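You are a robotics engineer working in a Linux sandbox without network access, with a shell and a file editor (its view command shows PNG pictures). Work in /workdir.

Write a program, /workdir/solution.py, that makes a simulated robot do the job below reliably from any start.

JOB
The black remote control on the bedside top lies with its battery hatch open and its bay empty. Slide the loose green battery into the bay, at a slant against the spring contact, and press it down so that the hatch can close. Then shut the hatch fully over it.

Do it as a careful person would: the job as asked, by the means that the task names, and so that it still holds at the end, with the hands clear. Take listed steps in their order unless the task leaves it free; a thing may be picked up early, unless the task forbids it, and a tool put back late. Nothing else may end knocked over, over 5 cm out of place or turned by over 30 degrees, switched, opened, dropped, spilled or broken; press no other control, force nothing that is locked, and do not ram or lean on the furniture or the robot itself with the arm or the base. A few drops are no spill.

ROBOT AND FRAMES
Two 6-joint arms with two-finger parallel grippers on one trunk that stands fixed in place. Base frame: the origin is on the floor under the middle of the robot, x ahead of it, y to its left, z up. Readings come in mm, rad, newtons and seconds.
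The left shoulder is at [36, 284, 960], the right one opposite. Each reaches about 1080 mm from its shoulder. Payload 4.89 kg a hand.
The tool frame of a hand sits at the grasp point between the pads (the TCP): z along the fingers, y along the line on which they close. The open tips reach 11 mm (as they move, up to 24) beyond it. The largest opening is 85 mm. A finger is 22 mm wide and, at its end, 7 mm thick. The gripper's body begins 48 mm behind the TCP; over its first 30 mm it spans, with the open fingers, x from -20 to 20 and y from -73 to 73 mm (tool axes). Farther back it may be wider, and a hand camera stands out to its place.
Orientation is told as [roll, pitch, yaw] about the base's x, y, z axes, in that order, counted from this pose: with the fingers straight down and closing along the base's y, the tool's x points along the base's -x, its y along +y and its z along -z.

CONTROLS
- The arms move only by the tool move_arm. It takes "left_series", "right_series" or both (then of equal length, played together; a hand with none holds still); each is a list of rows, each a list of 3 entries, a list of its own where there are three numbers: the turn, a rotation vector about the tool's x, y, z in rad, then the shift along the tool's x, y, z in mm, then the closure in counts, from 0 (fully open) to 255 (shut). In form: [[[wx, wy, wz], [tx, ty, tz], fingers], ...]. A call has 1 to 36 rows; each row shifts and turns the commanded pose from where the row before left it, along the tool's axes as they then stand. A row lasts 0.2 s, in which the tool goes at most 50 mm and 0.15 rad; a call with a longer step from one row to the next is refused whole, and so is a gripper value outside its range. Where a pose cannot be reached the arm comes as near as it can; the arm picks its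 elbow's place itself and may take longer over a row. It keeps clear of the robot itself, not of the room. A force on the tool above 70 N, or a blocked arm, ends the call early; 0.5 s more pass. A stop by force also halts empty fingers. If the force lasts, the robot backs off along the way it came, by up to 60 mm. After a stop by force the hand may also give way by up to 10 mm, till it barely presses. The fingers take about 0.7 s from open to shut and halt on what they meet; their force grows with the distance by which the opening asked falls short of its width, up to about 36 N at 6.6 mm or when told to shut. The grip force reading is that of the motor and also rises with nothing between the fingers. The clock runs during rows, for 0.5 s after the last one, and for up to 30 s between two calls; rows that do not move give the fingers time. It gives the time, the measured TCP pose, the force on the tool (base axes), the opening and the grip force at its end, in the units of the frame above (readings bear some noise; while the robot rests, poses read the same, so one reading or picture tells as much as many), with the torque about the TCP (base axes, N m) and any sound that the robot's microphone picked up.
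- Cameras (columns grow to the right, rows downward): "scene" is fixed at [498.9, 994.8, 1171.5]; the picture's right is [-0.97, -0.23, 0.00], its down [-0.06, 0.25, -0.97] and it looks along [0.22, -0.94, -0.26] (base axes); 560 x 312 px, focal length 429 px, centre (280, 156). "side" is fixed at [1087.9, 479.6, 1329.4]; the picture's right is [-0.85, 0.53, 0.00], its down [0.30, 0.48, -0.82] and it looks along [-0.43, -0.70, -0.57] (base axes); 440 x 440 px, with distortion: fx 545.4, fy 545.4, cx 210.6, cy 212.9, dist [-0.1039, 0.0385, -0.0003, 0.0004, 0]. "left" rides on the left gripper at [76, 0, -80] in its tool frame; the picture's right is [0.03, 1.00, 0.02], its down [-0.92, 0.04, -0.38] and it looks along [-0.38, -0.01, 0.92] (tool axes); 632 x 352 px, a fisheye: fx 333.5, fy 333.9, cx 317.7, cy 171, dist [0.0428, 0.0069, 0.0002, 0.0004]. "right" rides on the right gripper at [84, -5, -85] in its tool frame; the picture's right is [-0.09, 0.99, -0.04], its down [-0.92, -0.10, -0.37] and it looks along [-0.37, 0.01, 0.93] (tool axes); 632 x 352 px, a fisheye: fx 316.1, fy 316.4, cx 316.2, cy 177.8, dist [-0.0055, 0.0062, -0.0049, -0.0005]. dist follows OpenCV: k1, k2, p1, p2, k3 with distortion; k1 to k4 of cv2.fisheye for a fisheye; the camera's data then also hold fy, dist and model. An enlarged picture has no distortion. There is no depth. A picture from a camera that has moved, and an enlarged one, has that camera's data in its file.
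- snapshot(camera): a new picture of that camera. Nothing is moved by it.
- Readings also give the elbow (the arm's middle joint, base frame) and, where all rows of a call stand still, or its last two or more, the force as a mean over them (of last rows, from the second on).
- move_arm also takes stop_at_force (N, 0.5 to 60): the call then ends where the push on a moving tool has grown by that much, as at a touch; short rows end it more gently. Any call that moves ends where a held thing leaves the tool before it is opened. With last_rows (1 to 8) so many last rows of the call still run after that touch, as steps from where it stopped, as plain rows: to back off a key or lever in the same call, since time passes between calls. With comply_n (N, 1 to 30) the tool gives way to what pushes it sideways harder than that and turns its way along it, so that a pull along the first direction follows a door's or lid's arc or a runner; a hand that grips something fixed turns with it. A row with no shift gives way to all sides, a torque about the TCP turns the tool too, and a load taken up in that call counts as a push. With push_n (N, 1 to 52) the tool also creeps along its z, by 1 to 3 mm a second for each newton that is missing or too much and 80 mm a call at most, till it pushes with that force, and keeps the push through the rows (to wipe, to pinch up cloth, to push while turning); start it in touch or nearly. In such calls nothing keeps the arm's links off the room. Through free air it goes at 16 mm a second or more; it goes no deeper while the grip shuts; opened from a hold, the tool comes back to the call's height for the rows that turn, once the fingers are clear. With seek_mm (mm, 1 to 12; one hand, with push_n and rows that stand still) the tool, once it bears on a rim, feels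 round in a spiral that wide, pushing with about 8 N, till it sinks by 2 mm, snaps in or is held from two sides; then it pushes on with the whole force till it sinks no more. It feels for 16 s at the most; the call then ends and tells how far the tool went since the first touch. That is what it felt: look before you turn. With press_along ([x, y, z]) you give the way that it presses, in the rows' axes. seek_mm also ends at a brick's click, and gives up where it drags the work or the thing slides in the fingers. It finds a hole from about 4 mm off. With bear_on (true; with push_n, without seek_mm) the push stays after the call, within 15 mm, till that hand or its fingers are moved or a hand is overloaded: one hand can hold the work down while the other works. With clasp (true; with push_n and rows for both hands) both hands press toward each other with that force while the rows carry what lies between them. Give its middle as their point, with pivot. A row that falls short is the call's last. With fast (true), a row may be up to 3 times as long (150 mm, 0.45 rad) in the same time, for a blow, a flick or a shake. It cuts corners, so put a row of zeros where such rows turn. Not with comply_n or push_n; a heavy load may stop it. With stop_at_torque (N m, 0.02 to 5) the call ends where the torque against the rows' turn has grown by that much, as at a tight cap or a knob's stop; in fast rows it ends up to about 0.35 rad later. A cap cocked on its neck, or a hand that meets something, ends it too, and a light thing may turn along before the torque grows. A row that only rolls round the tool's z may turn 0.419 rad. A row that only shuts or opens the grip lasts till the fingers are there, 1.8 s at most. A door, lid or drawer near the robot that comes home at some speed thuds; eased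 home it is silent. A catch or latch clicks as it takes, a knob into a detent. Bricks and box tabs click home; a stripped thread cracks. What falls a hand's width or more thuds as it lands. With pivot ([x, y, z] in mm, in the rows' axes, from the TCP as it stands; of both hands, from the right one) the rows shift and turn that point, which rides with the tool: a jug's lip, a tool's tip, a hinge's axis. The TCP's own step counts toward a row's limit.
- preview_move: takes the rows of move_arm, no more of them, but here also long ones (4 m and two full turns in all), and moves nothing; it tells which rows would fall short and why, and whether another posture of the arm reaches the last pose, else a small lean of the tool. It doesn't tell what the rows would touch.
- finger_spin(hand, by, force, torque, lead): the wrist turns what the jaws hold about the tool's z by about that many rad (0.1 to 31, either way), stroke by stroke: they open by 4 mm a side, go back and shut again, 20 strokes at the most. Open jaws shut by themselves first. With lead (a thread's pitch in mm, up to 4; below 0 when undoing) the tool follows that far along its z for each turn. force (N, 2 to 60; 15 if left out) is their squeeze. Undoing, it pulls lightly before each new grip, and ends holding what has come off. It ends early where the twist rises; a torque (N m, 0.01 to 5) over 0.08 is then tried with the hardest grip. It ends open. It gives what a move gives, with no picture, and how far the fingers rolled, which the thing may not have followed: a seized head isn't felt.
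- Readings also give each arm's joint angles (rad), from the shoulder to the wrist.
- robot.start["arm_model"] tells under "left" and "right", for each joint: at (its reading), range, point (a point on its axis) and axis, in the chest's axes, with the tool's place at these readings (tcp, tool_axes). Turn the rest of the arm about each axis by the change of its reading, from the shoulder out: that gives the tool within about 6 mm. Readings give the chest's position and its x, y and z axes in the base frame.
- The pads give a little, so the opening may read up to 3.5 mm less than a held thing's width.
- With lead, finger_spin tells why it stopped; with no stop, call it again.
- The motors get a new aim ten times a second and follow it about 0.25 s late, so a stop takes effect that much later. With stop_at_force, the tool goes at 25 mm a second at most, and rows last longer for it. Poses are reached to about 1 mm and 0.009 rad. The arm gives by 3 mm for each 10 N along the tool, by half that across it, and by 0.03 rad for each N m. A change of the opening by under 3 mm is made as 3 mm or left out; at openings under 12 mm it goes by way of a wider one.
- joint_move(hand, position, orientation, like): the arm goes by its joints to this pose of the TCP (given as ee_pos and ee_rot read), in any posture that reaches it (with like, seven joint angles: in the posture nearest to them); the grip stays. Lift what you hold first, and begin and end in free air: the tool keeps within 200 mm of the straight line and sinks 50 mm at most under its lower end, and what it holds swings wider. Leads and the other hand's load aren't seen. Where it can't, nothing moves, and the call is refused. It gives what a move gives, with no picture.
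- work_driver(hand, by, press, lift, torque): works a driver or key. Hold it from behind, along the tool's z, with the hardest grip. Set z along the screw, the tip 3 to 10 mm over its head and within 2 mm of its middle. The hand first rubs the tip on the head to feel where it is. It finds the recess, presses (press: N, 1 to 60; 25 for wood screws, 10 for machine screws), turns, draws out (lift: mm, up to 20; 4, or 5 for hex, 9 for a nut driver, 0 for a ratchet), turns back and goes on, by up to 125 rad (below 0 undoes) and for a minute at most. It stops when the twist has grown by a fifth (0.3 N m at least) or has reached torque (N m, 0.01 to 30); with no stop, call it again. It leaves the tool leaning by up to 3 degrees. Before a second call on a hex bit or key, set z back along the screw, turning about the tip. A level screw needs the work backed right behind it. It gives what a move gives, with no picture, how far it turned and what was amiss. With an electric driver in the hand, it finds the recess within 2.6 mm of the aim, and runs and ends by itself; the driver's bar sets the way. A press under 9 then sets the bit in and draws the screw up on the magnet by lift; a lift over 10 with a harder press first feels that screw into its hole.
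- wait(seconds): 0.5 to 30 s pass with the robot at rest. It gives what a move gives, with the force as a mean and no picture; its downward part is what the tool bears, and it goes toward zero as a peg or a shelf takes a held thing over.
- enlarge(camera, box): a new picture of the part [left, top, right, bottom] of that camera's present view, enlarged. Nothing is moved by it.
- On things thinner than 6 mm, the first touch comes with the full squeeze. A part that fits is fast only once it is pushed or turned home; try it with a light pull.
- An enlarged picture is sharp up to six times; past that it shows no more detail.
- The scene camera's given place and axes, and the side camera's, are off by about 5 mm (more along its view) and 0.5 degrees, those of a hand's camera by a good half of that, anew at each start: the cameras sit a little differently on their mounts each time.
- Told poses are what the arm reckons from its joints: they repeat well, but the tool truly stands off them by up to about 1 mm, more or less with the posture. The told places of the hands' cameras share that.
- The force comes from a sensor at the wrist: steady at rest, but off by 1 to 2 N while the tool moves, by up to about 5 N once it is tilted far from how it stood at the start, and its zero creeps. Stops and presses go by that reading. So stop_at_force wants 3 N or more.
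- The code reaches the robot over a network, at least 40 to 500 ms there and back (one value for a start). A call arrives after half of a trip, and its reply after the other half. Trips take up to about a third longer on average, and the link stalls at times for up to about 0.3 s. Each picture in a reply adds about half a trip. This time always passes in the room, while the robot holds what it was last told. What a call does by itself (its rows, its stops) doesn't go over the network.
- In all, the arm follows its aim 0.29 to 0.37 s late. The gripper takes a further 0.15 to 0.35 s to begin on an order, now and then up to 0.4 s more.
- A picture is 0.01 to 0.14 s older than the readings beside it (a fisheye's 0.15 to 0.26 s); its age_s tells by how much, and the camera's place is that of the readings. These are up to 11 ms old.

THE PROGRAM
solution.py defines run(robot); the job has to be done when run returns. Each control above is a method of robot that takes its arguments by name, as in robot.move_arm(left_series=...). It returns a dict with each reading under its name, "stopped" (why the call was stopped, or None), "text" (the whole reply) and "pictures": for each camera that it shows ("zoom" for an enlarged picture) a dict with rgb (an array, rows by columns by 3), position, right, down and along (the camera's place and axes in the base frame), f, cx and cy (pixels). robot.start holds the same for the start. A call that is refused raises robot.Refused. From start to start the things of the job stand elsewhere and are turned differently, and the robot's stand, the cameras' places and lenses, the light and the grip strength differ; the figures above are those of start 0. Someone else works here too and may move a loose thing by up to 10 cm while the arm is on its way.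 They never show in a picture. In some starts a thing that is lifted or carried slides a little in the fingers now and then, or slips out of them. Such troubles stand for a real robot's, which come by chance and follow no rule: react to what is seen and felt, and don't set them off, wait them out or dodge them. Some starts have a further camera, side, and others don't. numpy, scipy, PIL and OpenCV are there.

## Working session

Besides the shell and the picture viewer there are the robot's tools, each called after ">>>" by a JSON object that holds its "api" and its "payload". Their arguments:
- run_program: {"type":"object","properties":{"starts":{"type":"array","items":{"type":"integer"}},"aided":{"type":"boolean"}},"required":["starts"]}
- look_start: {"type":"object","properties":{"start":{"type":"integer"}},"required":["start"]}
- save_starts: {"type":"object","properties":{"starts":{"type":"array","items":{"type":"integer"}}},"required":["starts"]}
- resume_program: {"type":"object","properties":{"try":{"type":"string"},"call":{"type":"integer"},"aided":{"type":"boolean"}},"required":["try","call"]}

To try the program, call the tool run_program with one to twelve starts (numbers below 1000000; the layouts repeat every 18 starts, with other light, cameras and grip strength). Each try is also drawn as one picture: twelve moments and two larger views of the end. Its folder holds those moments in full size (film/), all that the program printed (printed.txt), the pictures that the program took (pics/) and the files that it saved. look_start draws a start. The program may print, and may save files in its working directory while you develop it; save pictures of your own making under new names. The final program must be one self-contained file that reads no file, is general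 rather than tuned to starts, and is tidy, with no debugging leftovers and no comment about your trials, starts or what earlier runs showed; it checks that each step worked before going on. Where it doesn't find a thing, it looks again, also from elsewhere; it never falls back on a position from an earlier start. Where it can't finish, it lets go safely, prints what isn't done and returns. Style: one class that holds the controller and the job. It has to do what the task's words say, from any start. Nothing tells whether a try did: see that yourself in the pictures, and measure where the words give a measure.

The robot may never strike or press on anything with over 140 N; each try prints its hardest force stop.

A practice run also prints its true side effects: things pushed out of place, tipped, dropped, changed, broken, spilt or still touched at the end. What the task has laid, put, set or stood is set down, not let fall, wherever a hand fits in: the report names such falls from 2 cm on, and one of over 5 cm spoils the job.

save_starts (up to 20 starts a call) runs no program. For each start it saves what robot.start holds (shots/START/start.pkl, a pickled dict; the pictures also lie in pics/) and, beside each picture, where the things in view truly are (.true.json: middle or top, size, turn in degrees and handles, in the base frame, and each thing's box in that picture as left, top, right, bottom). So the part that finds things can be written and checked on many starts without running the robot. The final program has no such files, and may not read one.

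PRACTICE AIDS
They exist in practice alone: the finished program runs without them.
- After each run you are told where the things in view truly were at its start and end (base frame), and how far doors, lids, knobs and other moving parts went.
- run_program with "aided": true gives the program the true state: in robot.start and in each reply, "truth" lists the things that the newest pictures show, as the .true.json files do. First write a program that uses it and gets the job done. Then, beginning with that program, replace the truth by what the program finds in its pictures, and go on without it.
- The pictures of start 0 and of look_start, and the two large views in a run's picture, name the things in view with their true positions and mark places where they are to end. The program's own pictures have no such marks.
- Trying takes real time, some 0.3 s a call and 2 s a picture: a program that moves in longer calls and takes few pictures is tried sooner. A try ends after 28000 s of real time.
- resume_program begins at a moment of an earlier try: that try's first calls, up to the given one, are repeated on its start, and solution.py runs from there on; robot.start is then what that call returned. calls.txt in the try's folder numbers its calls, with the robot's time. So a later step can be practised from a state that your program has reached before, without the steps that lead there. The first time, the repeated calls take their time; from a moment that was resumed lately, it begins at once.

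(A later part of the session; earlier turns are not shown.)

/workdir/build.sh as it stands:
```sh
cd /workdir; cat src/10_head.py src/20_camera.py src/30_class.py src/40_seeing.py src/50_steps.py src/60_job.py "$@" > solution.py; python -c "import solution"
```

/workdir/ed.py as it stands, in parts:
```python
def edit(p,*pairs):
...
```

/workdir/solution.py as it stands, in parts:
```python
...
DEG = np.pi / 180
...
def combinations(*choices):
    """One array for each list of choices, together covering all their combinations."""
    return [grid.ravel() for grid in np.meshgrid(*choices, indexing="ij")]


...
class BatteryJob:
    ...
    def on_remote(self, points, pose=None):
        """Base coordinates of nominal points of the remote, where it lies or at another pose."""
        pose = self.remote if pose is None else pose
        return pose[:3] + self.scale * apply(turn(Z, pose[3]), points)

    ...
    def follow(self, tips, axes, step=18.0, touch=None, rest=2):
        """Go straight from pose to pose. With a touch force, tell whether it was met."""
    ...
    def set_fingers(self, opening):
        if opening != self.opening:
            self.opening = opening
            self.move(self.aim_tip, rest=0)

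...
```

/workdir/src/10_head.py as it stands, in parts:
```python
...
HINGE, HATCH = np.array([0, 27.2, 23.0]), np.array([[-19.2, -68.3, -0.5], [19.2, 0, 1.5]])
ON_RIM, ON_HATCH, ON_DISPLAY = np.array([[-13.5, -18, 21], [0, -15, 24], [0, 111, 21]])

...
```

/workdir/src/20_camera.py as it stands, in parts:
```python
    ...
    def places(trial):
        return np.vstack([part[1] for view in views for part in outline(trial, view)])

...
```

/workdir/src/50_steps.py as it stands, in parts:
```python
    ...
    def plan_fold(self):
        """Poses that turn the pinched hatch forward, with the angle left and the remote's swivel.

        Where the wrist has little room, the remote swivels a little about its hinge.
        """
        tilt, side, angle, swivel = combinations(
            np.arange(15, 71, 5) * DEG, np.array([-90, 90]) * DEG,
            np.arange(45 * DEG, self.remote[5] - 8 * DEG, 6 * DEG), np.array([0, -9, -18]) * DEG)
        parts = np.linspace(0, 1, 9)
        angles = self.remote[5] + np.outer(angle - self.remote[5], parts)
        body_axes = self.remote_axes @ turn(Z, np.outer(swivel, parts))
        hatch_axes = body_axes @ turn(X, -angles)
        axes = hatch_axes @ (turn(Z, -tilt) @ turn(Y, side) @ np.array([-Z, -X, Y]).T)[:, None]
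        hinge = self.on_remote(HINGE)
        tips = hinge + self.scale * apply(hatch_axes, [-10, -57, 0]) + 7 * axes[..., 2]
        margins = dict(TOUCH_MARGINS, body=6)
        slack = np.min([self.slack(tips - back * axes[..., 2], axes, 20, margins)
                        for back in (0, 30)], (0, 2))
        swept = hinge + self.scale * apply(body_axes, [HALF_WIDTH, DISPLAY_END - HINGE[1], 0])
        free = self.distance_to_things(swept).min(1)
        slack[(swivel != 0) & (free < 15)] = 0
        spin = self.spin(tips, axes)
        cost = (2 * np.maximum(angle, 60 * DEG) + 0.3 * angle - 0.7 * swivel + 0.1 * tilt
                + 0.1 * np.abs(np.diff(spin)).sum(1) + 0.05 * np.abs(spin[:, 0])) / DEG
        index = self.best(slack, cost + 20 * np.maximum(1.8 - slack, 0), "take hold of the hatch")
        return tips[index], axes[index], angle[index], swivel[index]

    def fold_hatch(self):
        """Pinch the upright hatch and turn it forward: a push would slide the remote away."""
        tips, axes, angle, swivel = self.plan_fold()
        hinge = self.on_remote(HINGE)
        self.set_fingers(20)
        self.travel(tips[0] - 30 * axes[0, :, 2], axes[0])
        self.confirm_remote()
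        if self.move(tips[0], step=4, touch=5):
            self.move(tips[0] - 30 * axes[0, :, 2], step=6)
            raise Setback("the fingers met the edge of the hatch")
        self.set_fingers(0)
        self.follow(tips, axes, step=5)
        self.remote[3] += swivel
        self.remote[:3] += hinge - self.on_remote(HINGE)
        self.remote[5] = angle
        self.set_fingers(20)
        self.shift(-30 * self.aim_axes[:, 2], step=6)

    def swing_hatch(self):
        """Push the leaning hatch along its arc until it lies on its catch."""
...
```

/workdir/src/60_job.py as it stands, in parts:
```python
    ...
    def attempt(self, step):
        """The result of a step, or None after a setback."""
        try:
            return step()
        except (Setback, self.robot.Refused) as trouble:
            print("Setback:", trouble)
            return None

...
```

>>> {"api": "run_program", "payload": {"starts": [27,28,38,42,19,21]}}

```text
start 27: the program ran to its end; ended at 313 s after 126 calls; force stops 0; side effects: none; picture: runs/037_start27/film.png
truly, at the start (base frame, mm): rechargeable battery middle [658.0, 33.0, 600.0], turned 165.0 degrees; remote control battery bay top [758.0, -87.0, 596.0], turned -19.0 degrees; remote control battery hatch middle [770.0, -52.0, 645.0], turned to 110.0 degrees (shut 0.0, open 110.0); narrow wardrobe door middle [607.0, -478.0, 1004.0], turned to 0.0 degrees (shut 0.0, open 88.0); remote control power key middle [782.0, -19.0, 616.0], slid to -0.0 (shut 0.0, open 2.0); remote control minus key middle [764.0, -39.0, 616.0], slid to -0.0 (shut 0.0, open 2.0); remote control plus key middle [784.0, -46.0, 616.0], slid to -0.0 (shut 0.0, open 2.0); remote control middle [772.0, -47.0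, 603.0], turned -19.0 degrees
truly, at the end (base frame, mm): rechargeable battery middle [763.0, -77.0, 604.0], turned -17.0 degrees; remote control battery bay top [761.0, -77.0, 596.0], turned -18.0 degrees; remote control battery hatch middle [759.0, -83.0, 614.0], turned to -0.0 degrees (shut 0.0, open 110.0); narrow wardrobe door middle [607.0, -478.0, 1004.0], turned to 0.0 degrees (shut 0.0, open 88.0); remote control power key middle [784.0, -8.0, 616.0], slid to -0.0 (shut 0.0, open 2.0); remote control minus key middle [766.0, -29.0, 616.0], slid to -0.0 (shut 0.0, open 2.0); remote control plus key middle [786.0, -35.0, 616.0], slid to -0.0 (shut 0.0, open 2.0); remote control middle [774.0, -37.0, 603.0], turned -18.0 degrees; remote control spring contact middle [769.0, -53.0, 604.0], slid to 1.3 (shut 0.0, open 3.0)
truly, parts that move: remote control battery hatch turns from 0 (shut) to 110 (open) degrees: 110 at the start, -0 to 110 on the way, -0 at the end; narrow wardrobe door turns from 0 (shut) to 88 (open) degrees: 0 at the start, 0 to 0 on the way, 0 at the end; remote control power key slides from 0 (shut) to 2 (open) mm: -0 at the start, -0 to -0 on the way, -0 at the end; remote control minus key slides from 0 (shut) to 2 (open) mm: -0 at the start, -0 to -0 on the way, -0 at the end; remote control plus key slides from 0 (shut) to 2 (open) mm: -0 at the start, -0 to -0 on the way, -0 at the end; right bedside drawer slides from 0 (shut) to 265 (open) mm: 0 at the start, 0 to 0 on the way, 0 at the end; remote control spring contact slides from 0 (shut) to 3 (open) mm: -0 at the start, -0 to 2.8 on the way, 1.3 at the end; right bedside door turns from 0 (shut) to 88 (open) degrees: 0 at the start, 0 to 0 on the way, 0 at the end
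Done: the battery is in its bay and the hatch is shut.

start 28: the program ran to its end; ended at 299 s after 132 calls; force stops 0; side effects: none; picture: runs/037_start28/film.png
truly, at the start (base frame, mm): rechargeable battery middle [829.0, 55.0, 717.0], turned 43.0 degrees; remote control battery bay top [914.0, -63.0, 713.0], turned -15.0 degrees; remote control battery hatch middle [925.0, -23.0, 768.0], turned to 110.0 degrees (shut 0.0, open 110.0); narrow wardrobe door middle [715.0, -504.0, 1190.0], turned to 0.0 degrees (shut 0.0, open 88.0); thread cone middle [866.0, -202.0, 768.0], turned 32.0 degrees
truly, at the end (base frame, mm): rechargeable battery middle [914.0, -48.0, 720.0], turned -23.0 degrees; remote control battery bay top [913.0, -47.0, 713.0], turned -24.0 degrees; remote control battery hatch middle [910.0, -54.0, 733.0], turned to -0.0 degrees (shut 0.0, open 110.0); narrow wardrobe door middle [715.0, -504.0, 1190.0], turned to 0.0 degrees (shut 0.0, open 88.0); thread cone middle [866.0, -202.0, 768.0], turned 32.0 degrees
truly, parts that move: remote control battery hatch turns from 0 (shut) to 110 (open) degrees: 110 at the start, -0 to 110 on the way, -0 at the end; narrow wardrobe door turns from 0 (shut) to 88 (open) degrees: 0 at the start, 0 to 0 on the way, 0 at the end; remote control minus key slides from 0 (shut) to 2 (open) mm: -0 at the start, -0 to -0 on the way, -0 at the end; remote control spring contact slides from 0 (shut) to 3 (open) mm: -0 at the start, -0 to 3.2 on the way, 1 at the end; right bedside drawer slides from 0 (shut) to 295 (open) mm: 0 at the start, 0 to 0 on the way, 0 at the end; remote control power key slides from 0 (shut) to 2 (open) mm: -0 at the start, -0 to -0 on the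 way, -0 at the end; remote control plus key slides from 0 (shut) to 2 (open) mm: -0 at the start, -0 to -0 on the way, -0 at the end; right bedside door turns from 0 (shut) to 88 (open) degrees: 0 at the start, 0 to 0 on the way, 0 at the end
Done: the battery is in its bay and the hatch is shut.

start 38: the program ran to its end; ended at 410 s after 161 calls; force stops 0; side effects: none; picture: runs/037_start38/film.png
truly, at the start (base frame, mm): rechargeable battery middle [581.0, 51.0, 704.0], turned -57.0 degrees; remote control battery bay top [673.0, -141.0, 701.0], turned -4.0 degrees; remote control battery hatch middle [675.0, -101.0, 753.0], turned to 110.0 degrees (shut 0.0, open 110.0); medicine box middle [786.0, 83.0, 748.0], turned 63.0 degrees; narrow wardrobe door middle [541.0, -453.0, 1169.0], turned to 0.0 degrees (shut 0.0, open 88.0); remote control power key middle [678.0, -65.0, 721.0], slid to -0.0 (shut 0.0, open 2.0); remote control minus key middle [665.0, -90.0, 721.0], slid to -0.0 (shut 0.0, open 2.0); remote control plus key middle [687.0, -91.0, 721.0], slid to -0.0 (shut 0.0, open 2.0); remote control middle [676.0, -96.0, 708.0], turned -4.0 degrees; lid middle [869.0, -109.0, 908.0], turned -90.0 degrees; water bottle middle [869.0, -109.0, 805.0], turned -90.0 degrees; right bedside drawer middle [655.0, -28.0, 586.0], slid to 0.0 (shut 0.0, open 281.0)
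truly, at the end (base frame, mm): rechargeable battery middle [674.0, -136.0, 708.0], turned -3.0 degrees; remote control battery bay top [672.0, -136.0, 701.0], turned -4.0 degrees; remote control battery hatch middle [672.0, -143.0, 719.0], turned to -0.0 degrees (shut 0.0, open 110.0); medicine box middle [786.0, 83.0, 748.0], turned 63.0 degrees; narrow wardrobe door middle [541.0, -453.0, 1169.0], turned to 0.0 degrees (shut 0.0, open 88.0); remote control power key middle [677.0, -60.0, 721.0], slid to -0.0 (shut 0.0, open 2.0); remote control minus key middle [665.0, -85.0, 721.0], slid to -0.0 (shut 0.0, open 2.0); remote control plus key middle [687.0, -86.0, 721.0], slid to -0.0 (shut 0.0, open 2.0); remote control middle [675.0, -91.0, 708.0], turned -4.0 degrees; lid middle [869.0, -109.0, 908.0], turned -90.0 degrees; remote control spring contact middle [674.0, -109.0, 709.0], slid to 1.2 (shut 0.0, open 3.0); water bottle middle [869.0, -109.0, 805.0], turned -90.0 degrees; right bedside drawer middle [655.0, -28.0, 586.0], slid to 0.0 (shut 0.0, open 281.0)
truly, parts that move: remote control battery hatch turns from 0 (shut) to 110 (open) degrees: 110 at the start, -0 to 110 on the way, -0 at the end; narrow wardrobe door turns from 0 (shut) to 88 (open) degrees: 0 at the start, 0 to 0 on the way, 0 at the end; remote control power key slides from 0 (shut) to 2 (open) mm: -0 at the start, -0 to -0 on the way, -0 at the end; remote control minus key slides from 0 (shut) to 2 (open) mm: -0 at the start, -0 to -0 on the way, -0 at the end; remote control plus key slides from 0 (shut) to 2 (open) mm: -0 at the start, -0 to -0 on the way, -0 at the end; right bedside drawer slides from 0 (shut) to 281 (open) mm: 0 at the start, 0 to 0 on the way, 0 at the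 end; remote control spring contact slides from 0 (shut) to 3 (open) mm: -0 at the start, -0 to 3 on the way, 1.2 at the end; right bedside door turns from 0 (shut) to 88 (open) degrees: 0 at the start, 0 to 0 on the way, 0 at the end
Done: the battery is in its bay and the hatch is shut.

start 42: the program ran to its end; ended at 396 s after 166 calls; force stops 0; side effects: none; picture: runs/037_start42/film.png
truly, at the start (base frame, mm): rechargeable battery middle [878.0, 198.0, 695.0], turned 119.0 degrees; remote control battery bay top [967.0, -33.0, 691.0], turned -18.0 degrees; remote control battery hatch middle [978.0, 3.0, 742.0], turned to 110.0 degrees (shut 0.0, open 110.0); narrow wardrobe door middle [738.0, -360.0, 1154.0], turned to 0.0 degrees (shut 0.0, open 88.0); conditioner bottle flip lid middle [835.0, -23.0, 886.0], turned to -0.0 degrees (shut 0.0, open 150.0); conditioner bottle middle [834.0, -23.0, 785.0], turned 136.0 degrees
truly, at the end (base frame, mm): rechargeable battery middle [970.0, -26.0, 698.0], turned -19.0 degrees; remote control battery bay top [969.0, -26.0, 691.0], turned -20.0 degrees; remote control battery hatch middle [967.0, -32.0, 709.0], turned to -0.0 degrees (shut 0.0, open 110.0); narrow wardrobe door middle [738.0, -360.0, 1154.0], turned to 0.0 degrees (shut 0.0, open 88.0); conditioner bottle flip lid middle [835.0, -23.0, 886.0], turned to -0.0 degrees (shut 0.0, open 150.0); conditioner bottle middle [834.0, -23.0, 785.0], turned 136.0 degrees
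truly, parts that move: remote control battery hatch turns from 0 (shut) to 110 (open) degrees: 110 at the start, -0 to 110 on the way, -0 at the end; narrow wardrobe door turns from 0 (shut) to 88 (open) degrees: 0 at the start, 0 to 0 on the way, 0 at the end; conditioner bottle flip lid turns from 0 (shut) to 150 (open) degrees: -0 at the start, -0 to -0 on the way, -0 at the end; remote control power key slides from 0 (shut) to 2 (open) mm: -0 at the start, -0 to -0 on the way, -0 at the end; right bedside drawer slides from 0 (shut) to 270 (open) mm: 0 at the start, 0 to 0 on the way, 0 at the end; remote control minus key slides from 0 (shut) to 2 (open) mm: -0 at the start, -0 to -0 on the way, -0 at the end; remote control plus key slides from 0 (shut) to 2 (open) mm: -0 at the start, -0 to -0 on the way, -0 at the end; remote control spring contact slides from 0 (shut) to 3 (open) mm: -0 at the start, -0 to 2.9 on the way, 1.2 at the end
Done: the battery is in its bay and the hatch is shut.

start 19: the program ran to its end; ended at 310 s after 137 calls; force stops 0; side effects: none; picture: runs/037_start19/film.png
truly, at the start (base frame, mm): rechargeable battery middle [720.0, 184.0, 701.0], turned 115.0 degrees; remote control battery bay top [811.0, 61.0, 697.0], turned -9.0 degrees; remote control battery hatch middle [817.0, 103.0, 752.0], turned to 110.0 degrees (shut 0.0, open 110.0); remote control power key middle [823.0, 141.0, 719.0], slid to -0.0 (shut 0.0, open 2.0); narrow wardrobe door middle [699.0, -410.0, 1172.0], turned to 0.0 degrees (shut 0.0, open 88.0); remote control minus key middle [807.0, 116.0, 719.0], slid to -0.0 (shut 0.0, open 2.0); remote control plus key middle [831.0, 112.0, 719.0], slid to -0.0 (shut 0.0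, open 2.0); remote control middle [818.0, 108.0, 705.0], turned -9.0 degrees
truly, at the end (base frame, mm): rechargeable battery middle [811.0, 71.0, 704.0], turned -9.0 degrees; remote control battery bay top [808.0, 72.0, 697.0], turned -9.0 degrees; remote control battery hatch middle [807.0, 64.0, 716.0], turned to -0.0 degrees (shut 0.0, open 110.0); remote control power key middle [821.0, 152.0, 719.0], slid to -0.0 (shut 0.0, open 2.0); narrow wardrobe door middle [699.0, -410.0, 1172.0], turned to 0.0 degrees (shut 0.0, open 88.0); remote control minus key middle [805.0, 126.0, 719.0], slid to -0.0 (shut 0.0, open 2.0); remote control plus key middle [829.0, 122.0, 719.0], slid to -0.0 (shut 0.0, open 2.0); remote control middle [816.0, 118.0, 705.0], turned -9.0 degrees; remote control spring contact middle [813.0, 100.0, 706.0], slid to 1.4 (shut 0.0, open 3.0)
truly, parts that move: remote control battery hatch turns from 0 (shut) to 110 (open) degrees: 110 at the start, -0 to 110 on the way, -0 at the end; remote control power key slides from 0 (shut) to 2 (open) mm: -0 at the start, -0 to -0 on the way, -0 at the end; narrow wardrobe door turns from 0 (shut) to 88 (open) degrees: 0 at the start, 0 to 0 on the way, 0 at the end; remote control minus key slides from 0 (shut) to 2 (open) mm: -0 at the start, -0 to -0 on the way, -0 at the end; remote control plus key slides from 0 (shut) to 2 (open) mm: -0 at the start, -0 to -0 on the way, -0 at the end; right bedside drawer slides from 0 (shut) to 299 (open) mm: 0 at the start, 0 to 0 on the way, 0 at the end; remote control spring contact slides from 0 (shut) to 3 (open) mm: -0 at the start, -0 to 2.1 on the way, 1.4 at the end; right bedside door turns from 0 (shut) to 88 (open) degrees: 0 at the start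, 0 to 0 on the way, 0 at the end
Done: the battery is in its bay and the hatch is shut.

start 21: the program ran to its end; ended at 359 s after 134 calls; force stops 0; side effects: none; picture: runs/037_start21/film.png
truly, at the start (base frame, mm): rechargeable battery middle [845.0, 122.0, 705.0], turned -106.0 degrees; remote control battery bay top [941.0, -6.0, 701.0], turned 7.0 degrees; remote control battery hatch middle [937.0, 32.0, 751.0], turned to 110.0 degrees (shut 0.0, open 110.0); narrow wardrobe door middle [723.0, -413.0, 1169.0], turned to 0.0 degrees (shut 0.0, open 88.0)
truly, at the end (base frame, mm): rechargeable battery middle [938.0, 7.0, 708.0], turned 0.0 degrees; remote control battery bay top [936.0, 7.0, 701.0], turned -1.0 degrees; remote control battery hatch middle [936.0, 0.0, 719.0], turned to -0.0 degrees (shut 0.0, open 110.0); narrow wardrobe door middle [723.0, -413.0, 1169.0], turned to 0.0 degrees (shut 0.0, open 88.0)
truly, parts that move: remote control battery hatch turns from 0 (shut) to 110 (open) degrees: 110 at the start, -0 to 110 on the way, -0 at the end; narrow wardrobe door turns from 0 (shut) to 88 (open) degrees: 0 at the start, 0 to 0 on the way, 0 at the end; remote control power key slides from 0 (shut) to 2 (open) mm: -0 at the start, -0 to -0 on the way, -0 at the end; remote control minus key slides from 0 (shut) to 2 (open) mm: -0 at the start, -0 to -0 on the way, -0 at the end; remote control plus key slides from 0 (shut) to 2 (open) mm: -0 at the start, -0 to -0 on the way, -0 at the end; right bedside drawer slides from 0 (shut) to 270 (open) mm: 0 at the start, 0 to 0 on the way, 0 at the end; remote control spring contact slides from 0 (shut) to 3 (open) mm: -0 at the start, -0 to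 2.9 on the way, 1.2 at the end; right bedside door turns from 0 (shut) to 88 (open) degrees: 0 at the start, 0 to 0 on the way, 0 at the end
Done: the battery is in its bay and the hatch is shut.
```

```bash
cd /workdir; cp -r src src_037; grep -E 'TIGHT|SETBACK|fit_remote 0|judge_battery 0|fit_niche 0|spot_remote 0|calibrate_camera 0|slide_|measure_held [1-9]|judge' runs/037_*/log.txt | sed 's/runs.037_start//; s/.log.txt//; s/  */ /g'
```

```text
19: 86 #19 judge_battery 1 [720. 184.3 701.3] 115 [ 4. 117.] [96 94 96]
21: 98 #19 judge_battery 1 [844.7 122.4 704.7] -106 [ 18. 167.] [96 92 84]
21: 136 #22 measure_held 1.1 
27: 90 #19 judge_battery 1 [657.9 32.2 600.8] 165 [10. 96.] [96 92 92]
28: 82 #19 judge_battery 1 [828.6 55.4 718.3] 43 [ 4. 122.] [96 96 96]
38: 96 #19 judge_battery 0 [0 0 2]
38: 125 #23 judge_battery 1 [586.7 -40.2 705.2] -55 [ 4. 47.] [96 94 94]
38: 147 #24 slide_remote [ 675.2 -101.3 697.9 -3.8 100.2 109.7] 
38: 397 #49 slide_remote [ 672.7 -136.1 700.5 -3.8 99.3 99.1] 
42: 86 #19 judge_battery 0 [0 0 0]
42: 114 #23 judge_battery 1 [875.2 108.7 695.9] 135 [ 3. 115.] [96 90 92]
42: 138 #24 slide_remote [985.1 25.5 689.9 -18.2 95.6 109.3] 
42: 377 #49 slide_remote [967.8 -24.4 689.4 -20. 96.5 98.6] 
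```

View /workdir/runs/037_start42/film.png

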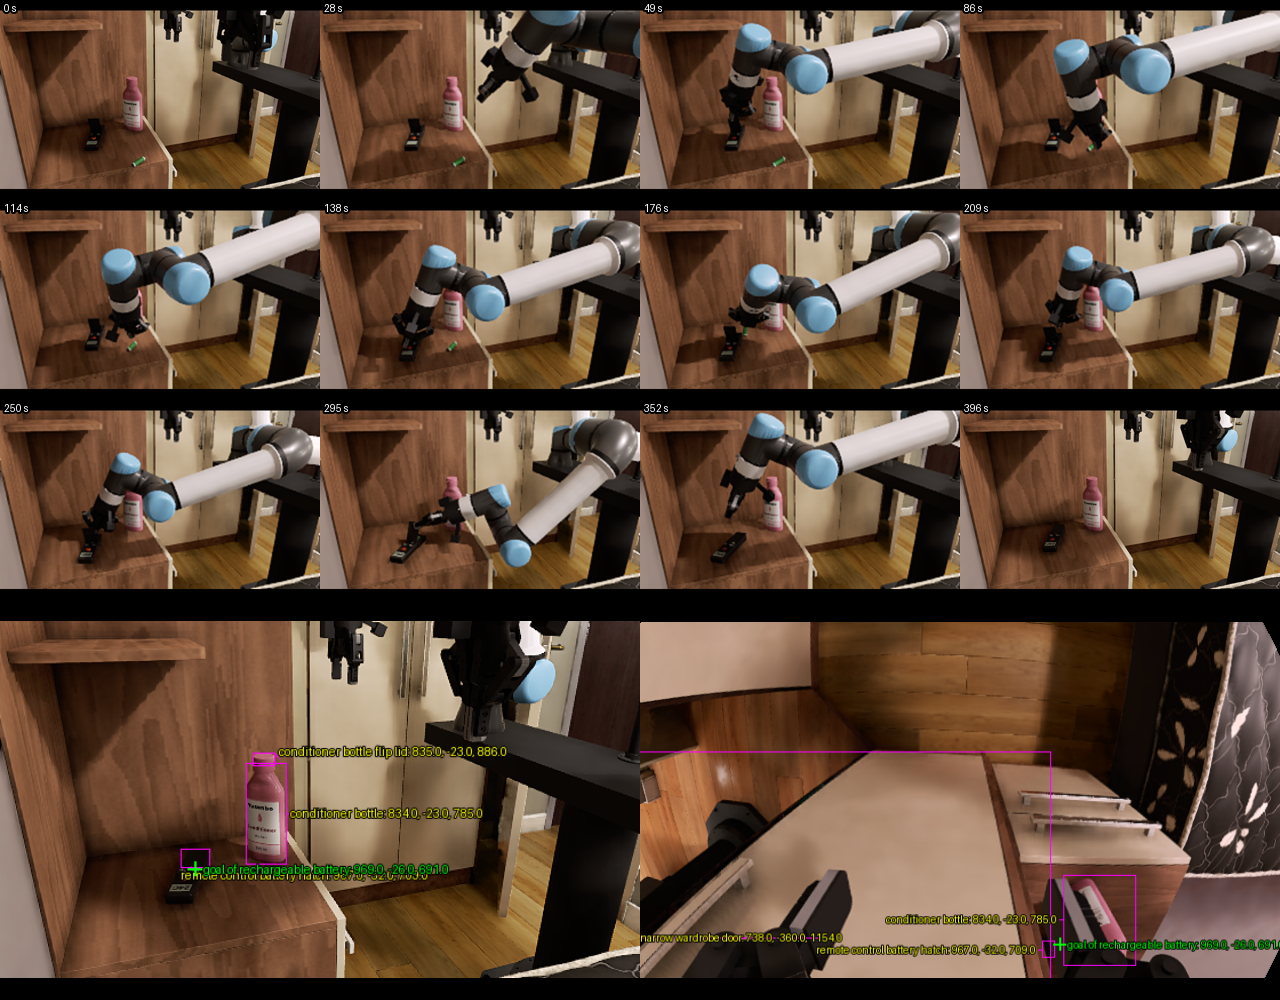

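```bash
cd /workdir && python - <<'E'
from ed import edit
edit('src/50_steps.py',
("""        self.follow(tips, axes, step=5)
        self.remote[3] += swivel
        self.remote[:3] += hinge - self.on_remote(HINGE)
        self.remote[5] = angle
        self.set_fingers(20)
""","""        try:
            self.follow(tips, axes, step=5)
        finally:
            self.set_fingers(20)
        self.remote[3] += swivel
        self.remote[:3] += hinge - self.on_remote(HINGE)
        self.remote[5] = angle
"""))
edit('src/60_job.py',("except (Setback, self.robot.Refused) as trouble","except (Setback, self.robot.Refused, np.linalg.LinAlgError) as trouble"))
edit('src/10_head.py',("ON_RIM, ON_HATCH, ON_DISPLAY = ","\n# Spots on the remote where the fingertips can rest to slide it.\nON_RIM, ON_HATCH, ON_DISPLAY = "))
E
sh build.sh; awk 'length>100{print FNR": "length": "$0}' solution.py; grep -n -i -E 'open\(|pickle|print\(|trial|start [0-9]|debug|truth|TODO' solution.py; wc solution.py; sed -n '/def poses_toward/,/def insert_battery/p' solution.py; sed -n '/def load_battery/,$p' solution.py | head -50
```

```text
336:    def places(trial):
337:        return np.vstack([part[1] for view in views for part in outline(trial, view)])
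1521:            print("Setback:", trouble)
1542:            print("Done: the battery is in its bay and the hatch is shut.")
1544:            print("Not done: the hatch is shut, but the remote is not back in its place.")
1546:            print("Not done: the battery is in its bay, but the hatch is not shut.")
1548:            print("Not done: the battery is not seated in its bay, and the hatch is not shut.")
 1553  9707 79868 solution.py
    def poses_toward(self, goal):
        """Poses of the remote on its way over the top to a place and yaw."""
        return self.remote + np.outer(np.linspace(0, 1, 5), goal - self.remote) * [1, 1, 0, 1, 0, 0]

    def slide_remote(self, goal):
        """Slide and turn the remote with the fingertips, if possible by the end that leads."""
        poses = self.poses_toward(goal)
        hatch_open = self.remote[5] > 20 * DEG
        spots = np.array([ON_RIM if hatch_open else ON_HATCH, ON_DISPLAY])
        pulls = self.on_remote(spots, poses[-1]) - self.on_remote(spots)
        lead = np.linalg.norm(pulls, axis=1) + [-1, 1] * (pulls @ self.remote_axes[:, 1])
        axes, cost = self.pushing_axes()
        spot, choice = combinations([0, 1], np.arange(len(axes)))
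        axes = turn(Z, poses[:, 3] - self.remote[3]) @ axes[choice, None]
        tips = np.stack([self.on_remote(spots[spot], pose) for pose in poses], 1)
        tips -= self.foremost(axes, -Z)
        margins = dict(TOUCH_MARGINS, hatch=4) if hatch_open else TOUCH_MARGINS
        ways = tips + np.outer([0, 20], Z)[:, None, None]
        slack = np.minimum(self.slack(ways[:, :, 0], axes[:, 0], 0, margins).min(0),
                           self.slack(ways[:, :, 2::2], axes[:, 2::2], 0, ROOM_MARGINS).min((0, 2)))
        index = self.best(slack, cost[choice] + 90 * (spot != lead.argmax()), "slide the remote")
        tips, axes = tips[index], axes[index]
        self.set_fingers(0)
        self.travel(tips[0] + 16 * Z, axes[0])
        self.confirm_remote()
        zero = self.force
        if self.shift(-24 * Z, step=1.5, touch=3):
            self.resting_force()
            self.press_to(5, zero)
            self.follow(self.aim_tip + tips - tips[0], axes, step=4)
            self.remote = poses[-1]
        self.shift(24 * Z, step=5)

    def drawn_out(self, pose, way):
        """A pose of the remote, shifted toward its display."""
        return np.r_[self.on_remote(way / self.scale * Y, pose), pose[3:]]

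    def can_slide_remote(self, goal):
        """Whether the top is free for the remote to slide there."""
        x, y = combinations([-HALF_WIDTH, 0, HALF_WIDTH], np.linspace(BAY_END, DISPLAY_END, 5))
        swept = np.vstack([self.on_remote(vectors(x, y, RIM), p) for p in self.poses_toward(goal)])
        swept = swept[box_distance(self.in_remote(swept), *BODY) > 4]
        return (np.all(self.distance_to_things(swept) > 15)
                and np.all(np.linalg.norm(swept - self.cell[0], axis=1) > 45)
                and np.all(self.in_niche(swept)[:, 1] < TOP_WIDTH * self.scale - 10))

    def plan_draw(self):
        """A pose out of the corner at which bay and hatch are in better reach, or None."""
        here, costs = self.remote, []
        goals = [self.drawn_out(self.place, way) for way in range(0, 101, 20)]
        goals = [here] + [self.poses_toward(g)[-1] for g in goals if self.can_slide_remote(g)]
        for goal in goals:
            self.remote = goal
            try:
                upright = max(self.plan_fold()[2] / DEG - 65, 0)
            except Setback:
                upright = 50
            lack = (upright + 60 * max(1.5 - self.room_to_insert(), 0)
                    + 100 * max(0.8 - self.plan_any_grasp()[3], 0))
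            costs.append(lack + 0.15 * np.linalg.norm(goal[:2] - here[:2]) + 6 * (goal is not here))
            if lack < 12:
                break
        self.remote = here
        return goals[np.argmin(costs)] if np.argmin(costs) else None

    def draw_remote(self, goal):
        self.draws += 1
        self.slide_remote(goal)

    # ---- The steps ----

    def check_grip(self):
        width = CELL_LENGTH if abs(self.held[1][1]) > 0.7 else 2 * CELL_RADIUS
        if abs(self.reading["left_grip_width"] - width * self.scale) > 4:
            self.held = None
            raise Setback("the battery is not in the fingers")

    def take_battery(self, plan):
        """Grip the battery as planned, and lift it a little, away from the edges of the top."""
        for _ in range(4):
            tip, axes, opening, slack = plan()
            if slack < LEAST_SLACK:
                raise Setback("there is no room to take the battery")
            self.set_fingers(opening)
            self.travel(tip + (48 if self.standing else 28) * Z, axes)
            middle, direction = self.cell
            if not self.standing:
                self.confirm_battery()
            turned = lying_axes(self.cell[1]) @ lying_axes(direction).T
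            moved = self.cell[0] + turned @ (tip - middle) - tip
            if np.linalg.norm(moved) < 4 and dot(self.cell[1], direction) > np.cos(3 * DEG):
                break
        else:
            raise Setback("the battery does not lie still")
        self.move(tip + moved + 18 * Z, rest=0)
        lower_finger = (opening / 2 + PAD_THICK) * abs(axes[2, 1]) - tip_retreat(opening)
        touched = self.shift((min(lower_finger, 0) - 22) * Z, step=1.5, touch=3)
        if touched and self.tip[2] - lower_finger > tip[2] + 3.5:
            self.shift(25 * Z)
            raise Setback("the fingers landed on something")
        self.shift((0.5 + tip_retreat(opening) - tip_retreat(opening - 10)) * Z)
        self.set_fingers(0)
        middle, direction = (self.cell[0] - self.tip) @ self.axes, self.cell[1] @ self.axes
        kept = Y if abs(direction[1]) > 0.7 else 1 - Y
        self.held = middle * (1 - Y), unit(direction * kept)
        shifts = np.outer([1, 0.5, 0], self.inward(self.cell[0]))
        self.cell = None
        margins = dict(WORK_MARGINS, body=8)
        roomy = self.slack(self.aim_tip + shifts, self.aim_axes, opening, margins) > 1
        shift = shifts[np.argmax(roomy | [False, False, True])]
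        way = self.aim_tip + [2 * Z, shift + 5 * Z, shift + 14 * Z]
        self.follow(way, [self.aim_axes] * len(way), step=4)
        self.check_grip()

    def plan_laying(self):
        """The nearest pose for laying the battery down where it will be easy to take again."""
        x, y, yaw, slant = combinations(
            np.arange(45, 230, 18), np.arange(45, TOP_WIDTH * self.scale - 44, 18),
            np.arange(0, 360, 20) * DEG, np.array([0, 0.3, 0.6]) * np.arcsin(self.held[1][2]))
        middles = self.niche[0] + vectors(x, y, self.scale * CELL_RADIUS) @ self.niche[1].T
        slack = (self.scale * box_distance(self.in_remote(middles), *BODY) - CELL_LENGTH / 2) / 20
        for held, opening, dip in ((self.hold(-5 * DEG, 6), 30, 0 * slant),
                                   (self.held, self.reading["left_grip_width"] + 9, slant)):
            axes = turn(Z, yaw) @ turn(X, -dip) @ lying_axes(held[1], -Z).T
            tips = middles + np.outer(np.abs(dip), CELL_LENGTH / 2 * Z) - apply(axes, held[0])
            slack = np.minimum(slack, self.slack(tips, axes, opening, WORK_MARGINS) / 1.5)
        spin = self.spin(tips, axes) - self.spin(self.aim_tip, self.aim_axes)
        cost = (0.3 * np.linalg.norm(tips - self.aim_tip, axis=1) + 10 * np.abs(spin)
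                + 2 * np.abs(slant) / DEG)
        index = self.best(slack, cost, "lay the battery down")
        return tips[index], axes[index]

    def lay_battery_down(self):
        tip, axes = self.plan_laying()
        self.travel(tip + (12 + 25 * abs(self.held[1][2])) * Z, axes, exact=False)
        self.release_battery()

    def release_battery(self):
        """Lower the held battery until it rests on something, and let go."""
        self.shift((self.remote[2] - 4 - self.aim_tip[2]) * Z, step=1.5, touch=3)
        self.held = None
        self.set_fingers(self.reading["left_grip_width"] + 9)
        self.shift(25 * Z, step=6)

    def insert_battery(self):
    def load_battery(self):
        """Bring the battery into the bay, or first to where that becomes possible."""
        self.find_battery()
        goal = self.plan_draw() if self.draws < 4 else None
        if goal is not None:
            self.draw_remote(goal)
            self.measure_remote()
        direct, anyhow = self.plan_grasp()[3], self.plan_any_grasp()[3]
        ahead = self.drawn_out(self.remote, 30)
        if max(direct, anyhow) < LEAST_SLACK and self.draws < 6 and self.can_slide_remote(ahead):
            self.draw_remote(ahead)
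        elif direct < max(0.6 * min(self.room_to_insert(), anyhow, 1), LEAST_SLACK):
            self.take_battery(self.plan_any_grasp)
            self.lay_battery_down()
        else:
            self.take_battery(self.plan_grasp)
            self.insert_battery()

    def take_next_step(self):
        """Look at the remote and do what is due. Tell whether nothing was left to do."""
        views = self.measure_remote()
        hatch = self.remote[5] / DEG
        self.seated = (self.presses >= (1 if self.display_on(views) else 3)
                       or (self.seated and hatch < 80))
        self.shut = self.seated and hatch < (2.2 if self.clicked else 1)
        if not self.seated and not self.battery_in_bay(views):
            self.levered, self.presses = False, 0
            self.load_battery()
        elif not self.seated and not self.levered:
            self.levered = True
            self.lever_battery()
        elif not self.seated:
            self.levered = False
            self.press_battery()
            self.presses += 1
        elif hatch > 70 and self.folds < 3:
            self.folds += 1
            self.fold_hatch()
        elif hatch > 16:
            self.swing_hatch()
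        elif not self.shut:
            self.latch_hatch()
        else:
            return self.put_remote_back()
        return False

    def come_clear(self):
        """After a setback, set down what is held and draw the hand back from the work."""
        self.touched |= self.held is not None
        for step in (self.lay_battery_down, self.lay_battery_down, self.release_battery):
```

```bash
cd /workdir && python - <<'E'
from ed import edit
edit('src/20_camera.py',("def places(trial)","def places(choice)"),("outline(trial, view)","outline(choice, view)"))
edit('src/50_steps.py',
("""        tilt, side, angle, swivel = combinations(
""","""        steepest = max(self.remote[5] / DEG - 8, 46)
        tilt, side, angle, swivel = combinations(
"""),
("np.arange(45 * DEG, self.remote[5] - 8 * DEG, 6 * DEG)","np.arange(45, steepest, 6) * DEG"))
E
sh build.sh; cp solution.py final_A.py; md5sum solution.py
```

```text
d2bbb3516a7db156901cc7f6784abcac  solution.py
```

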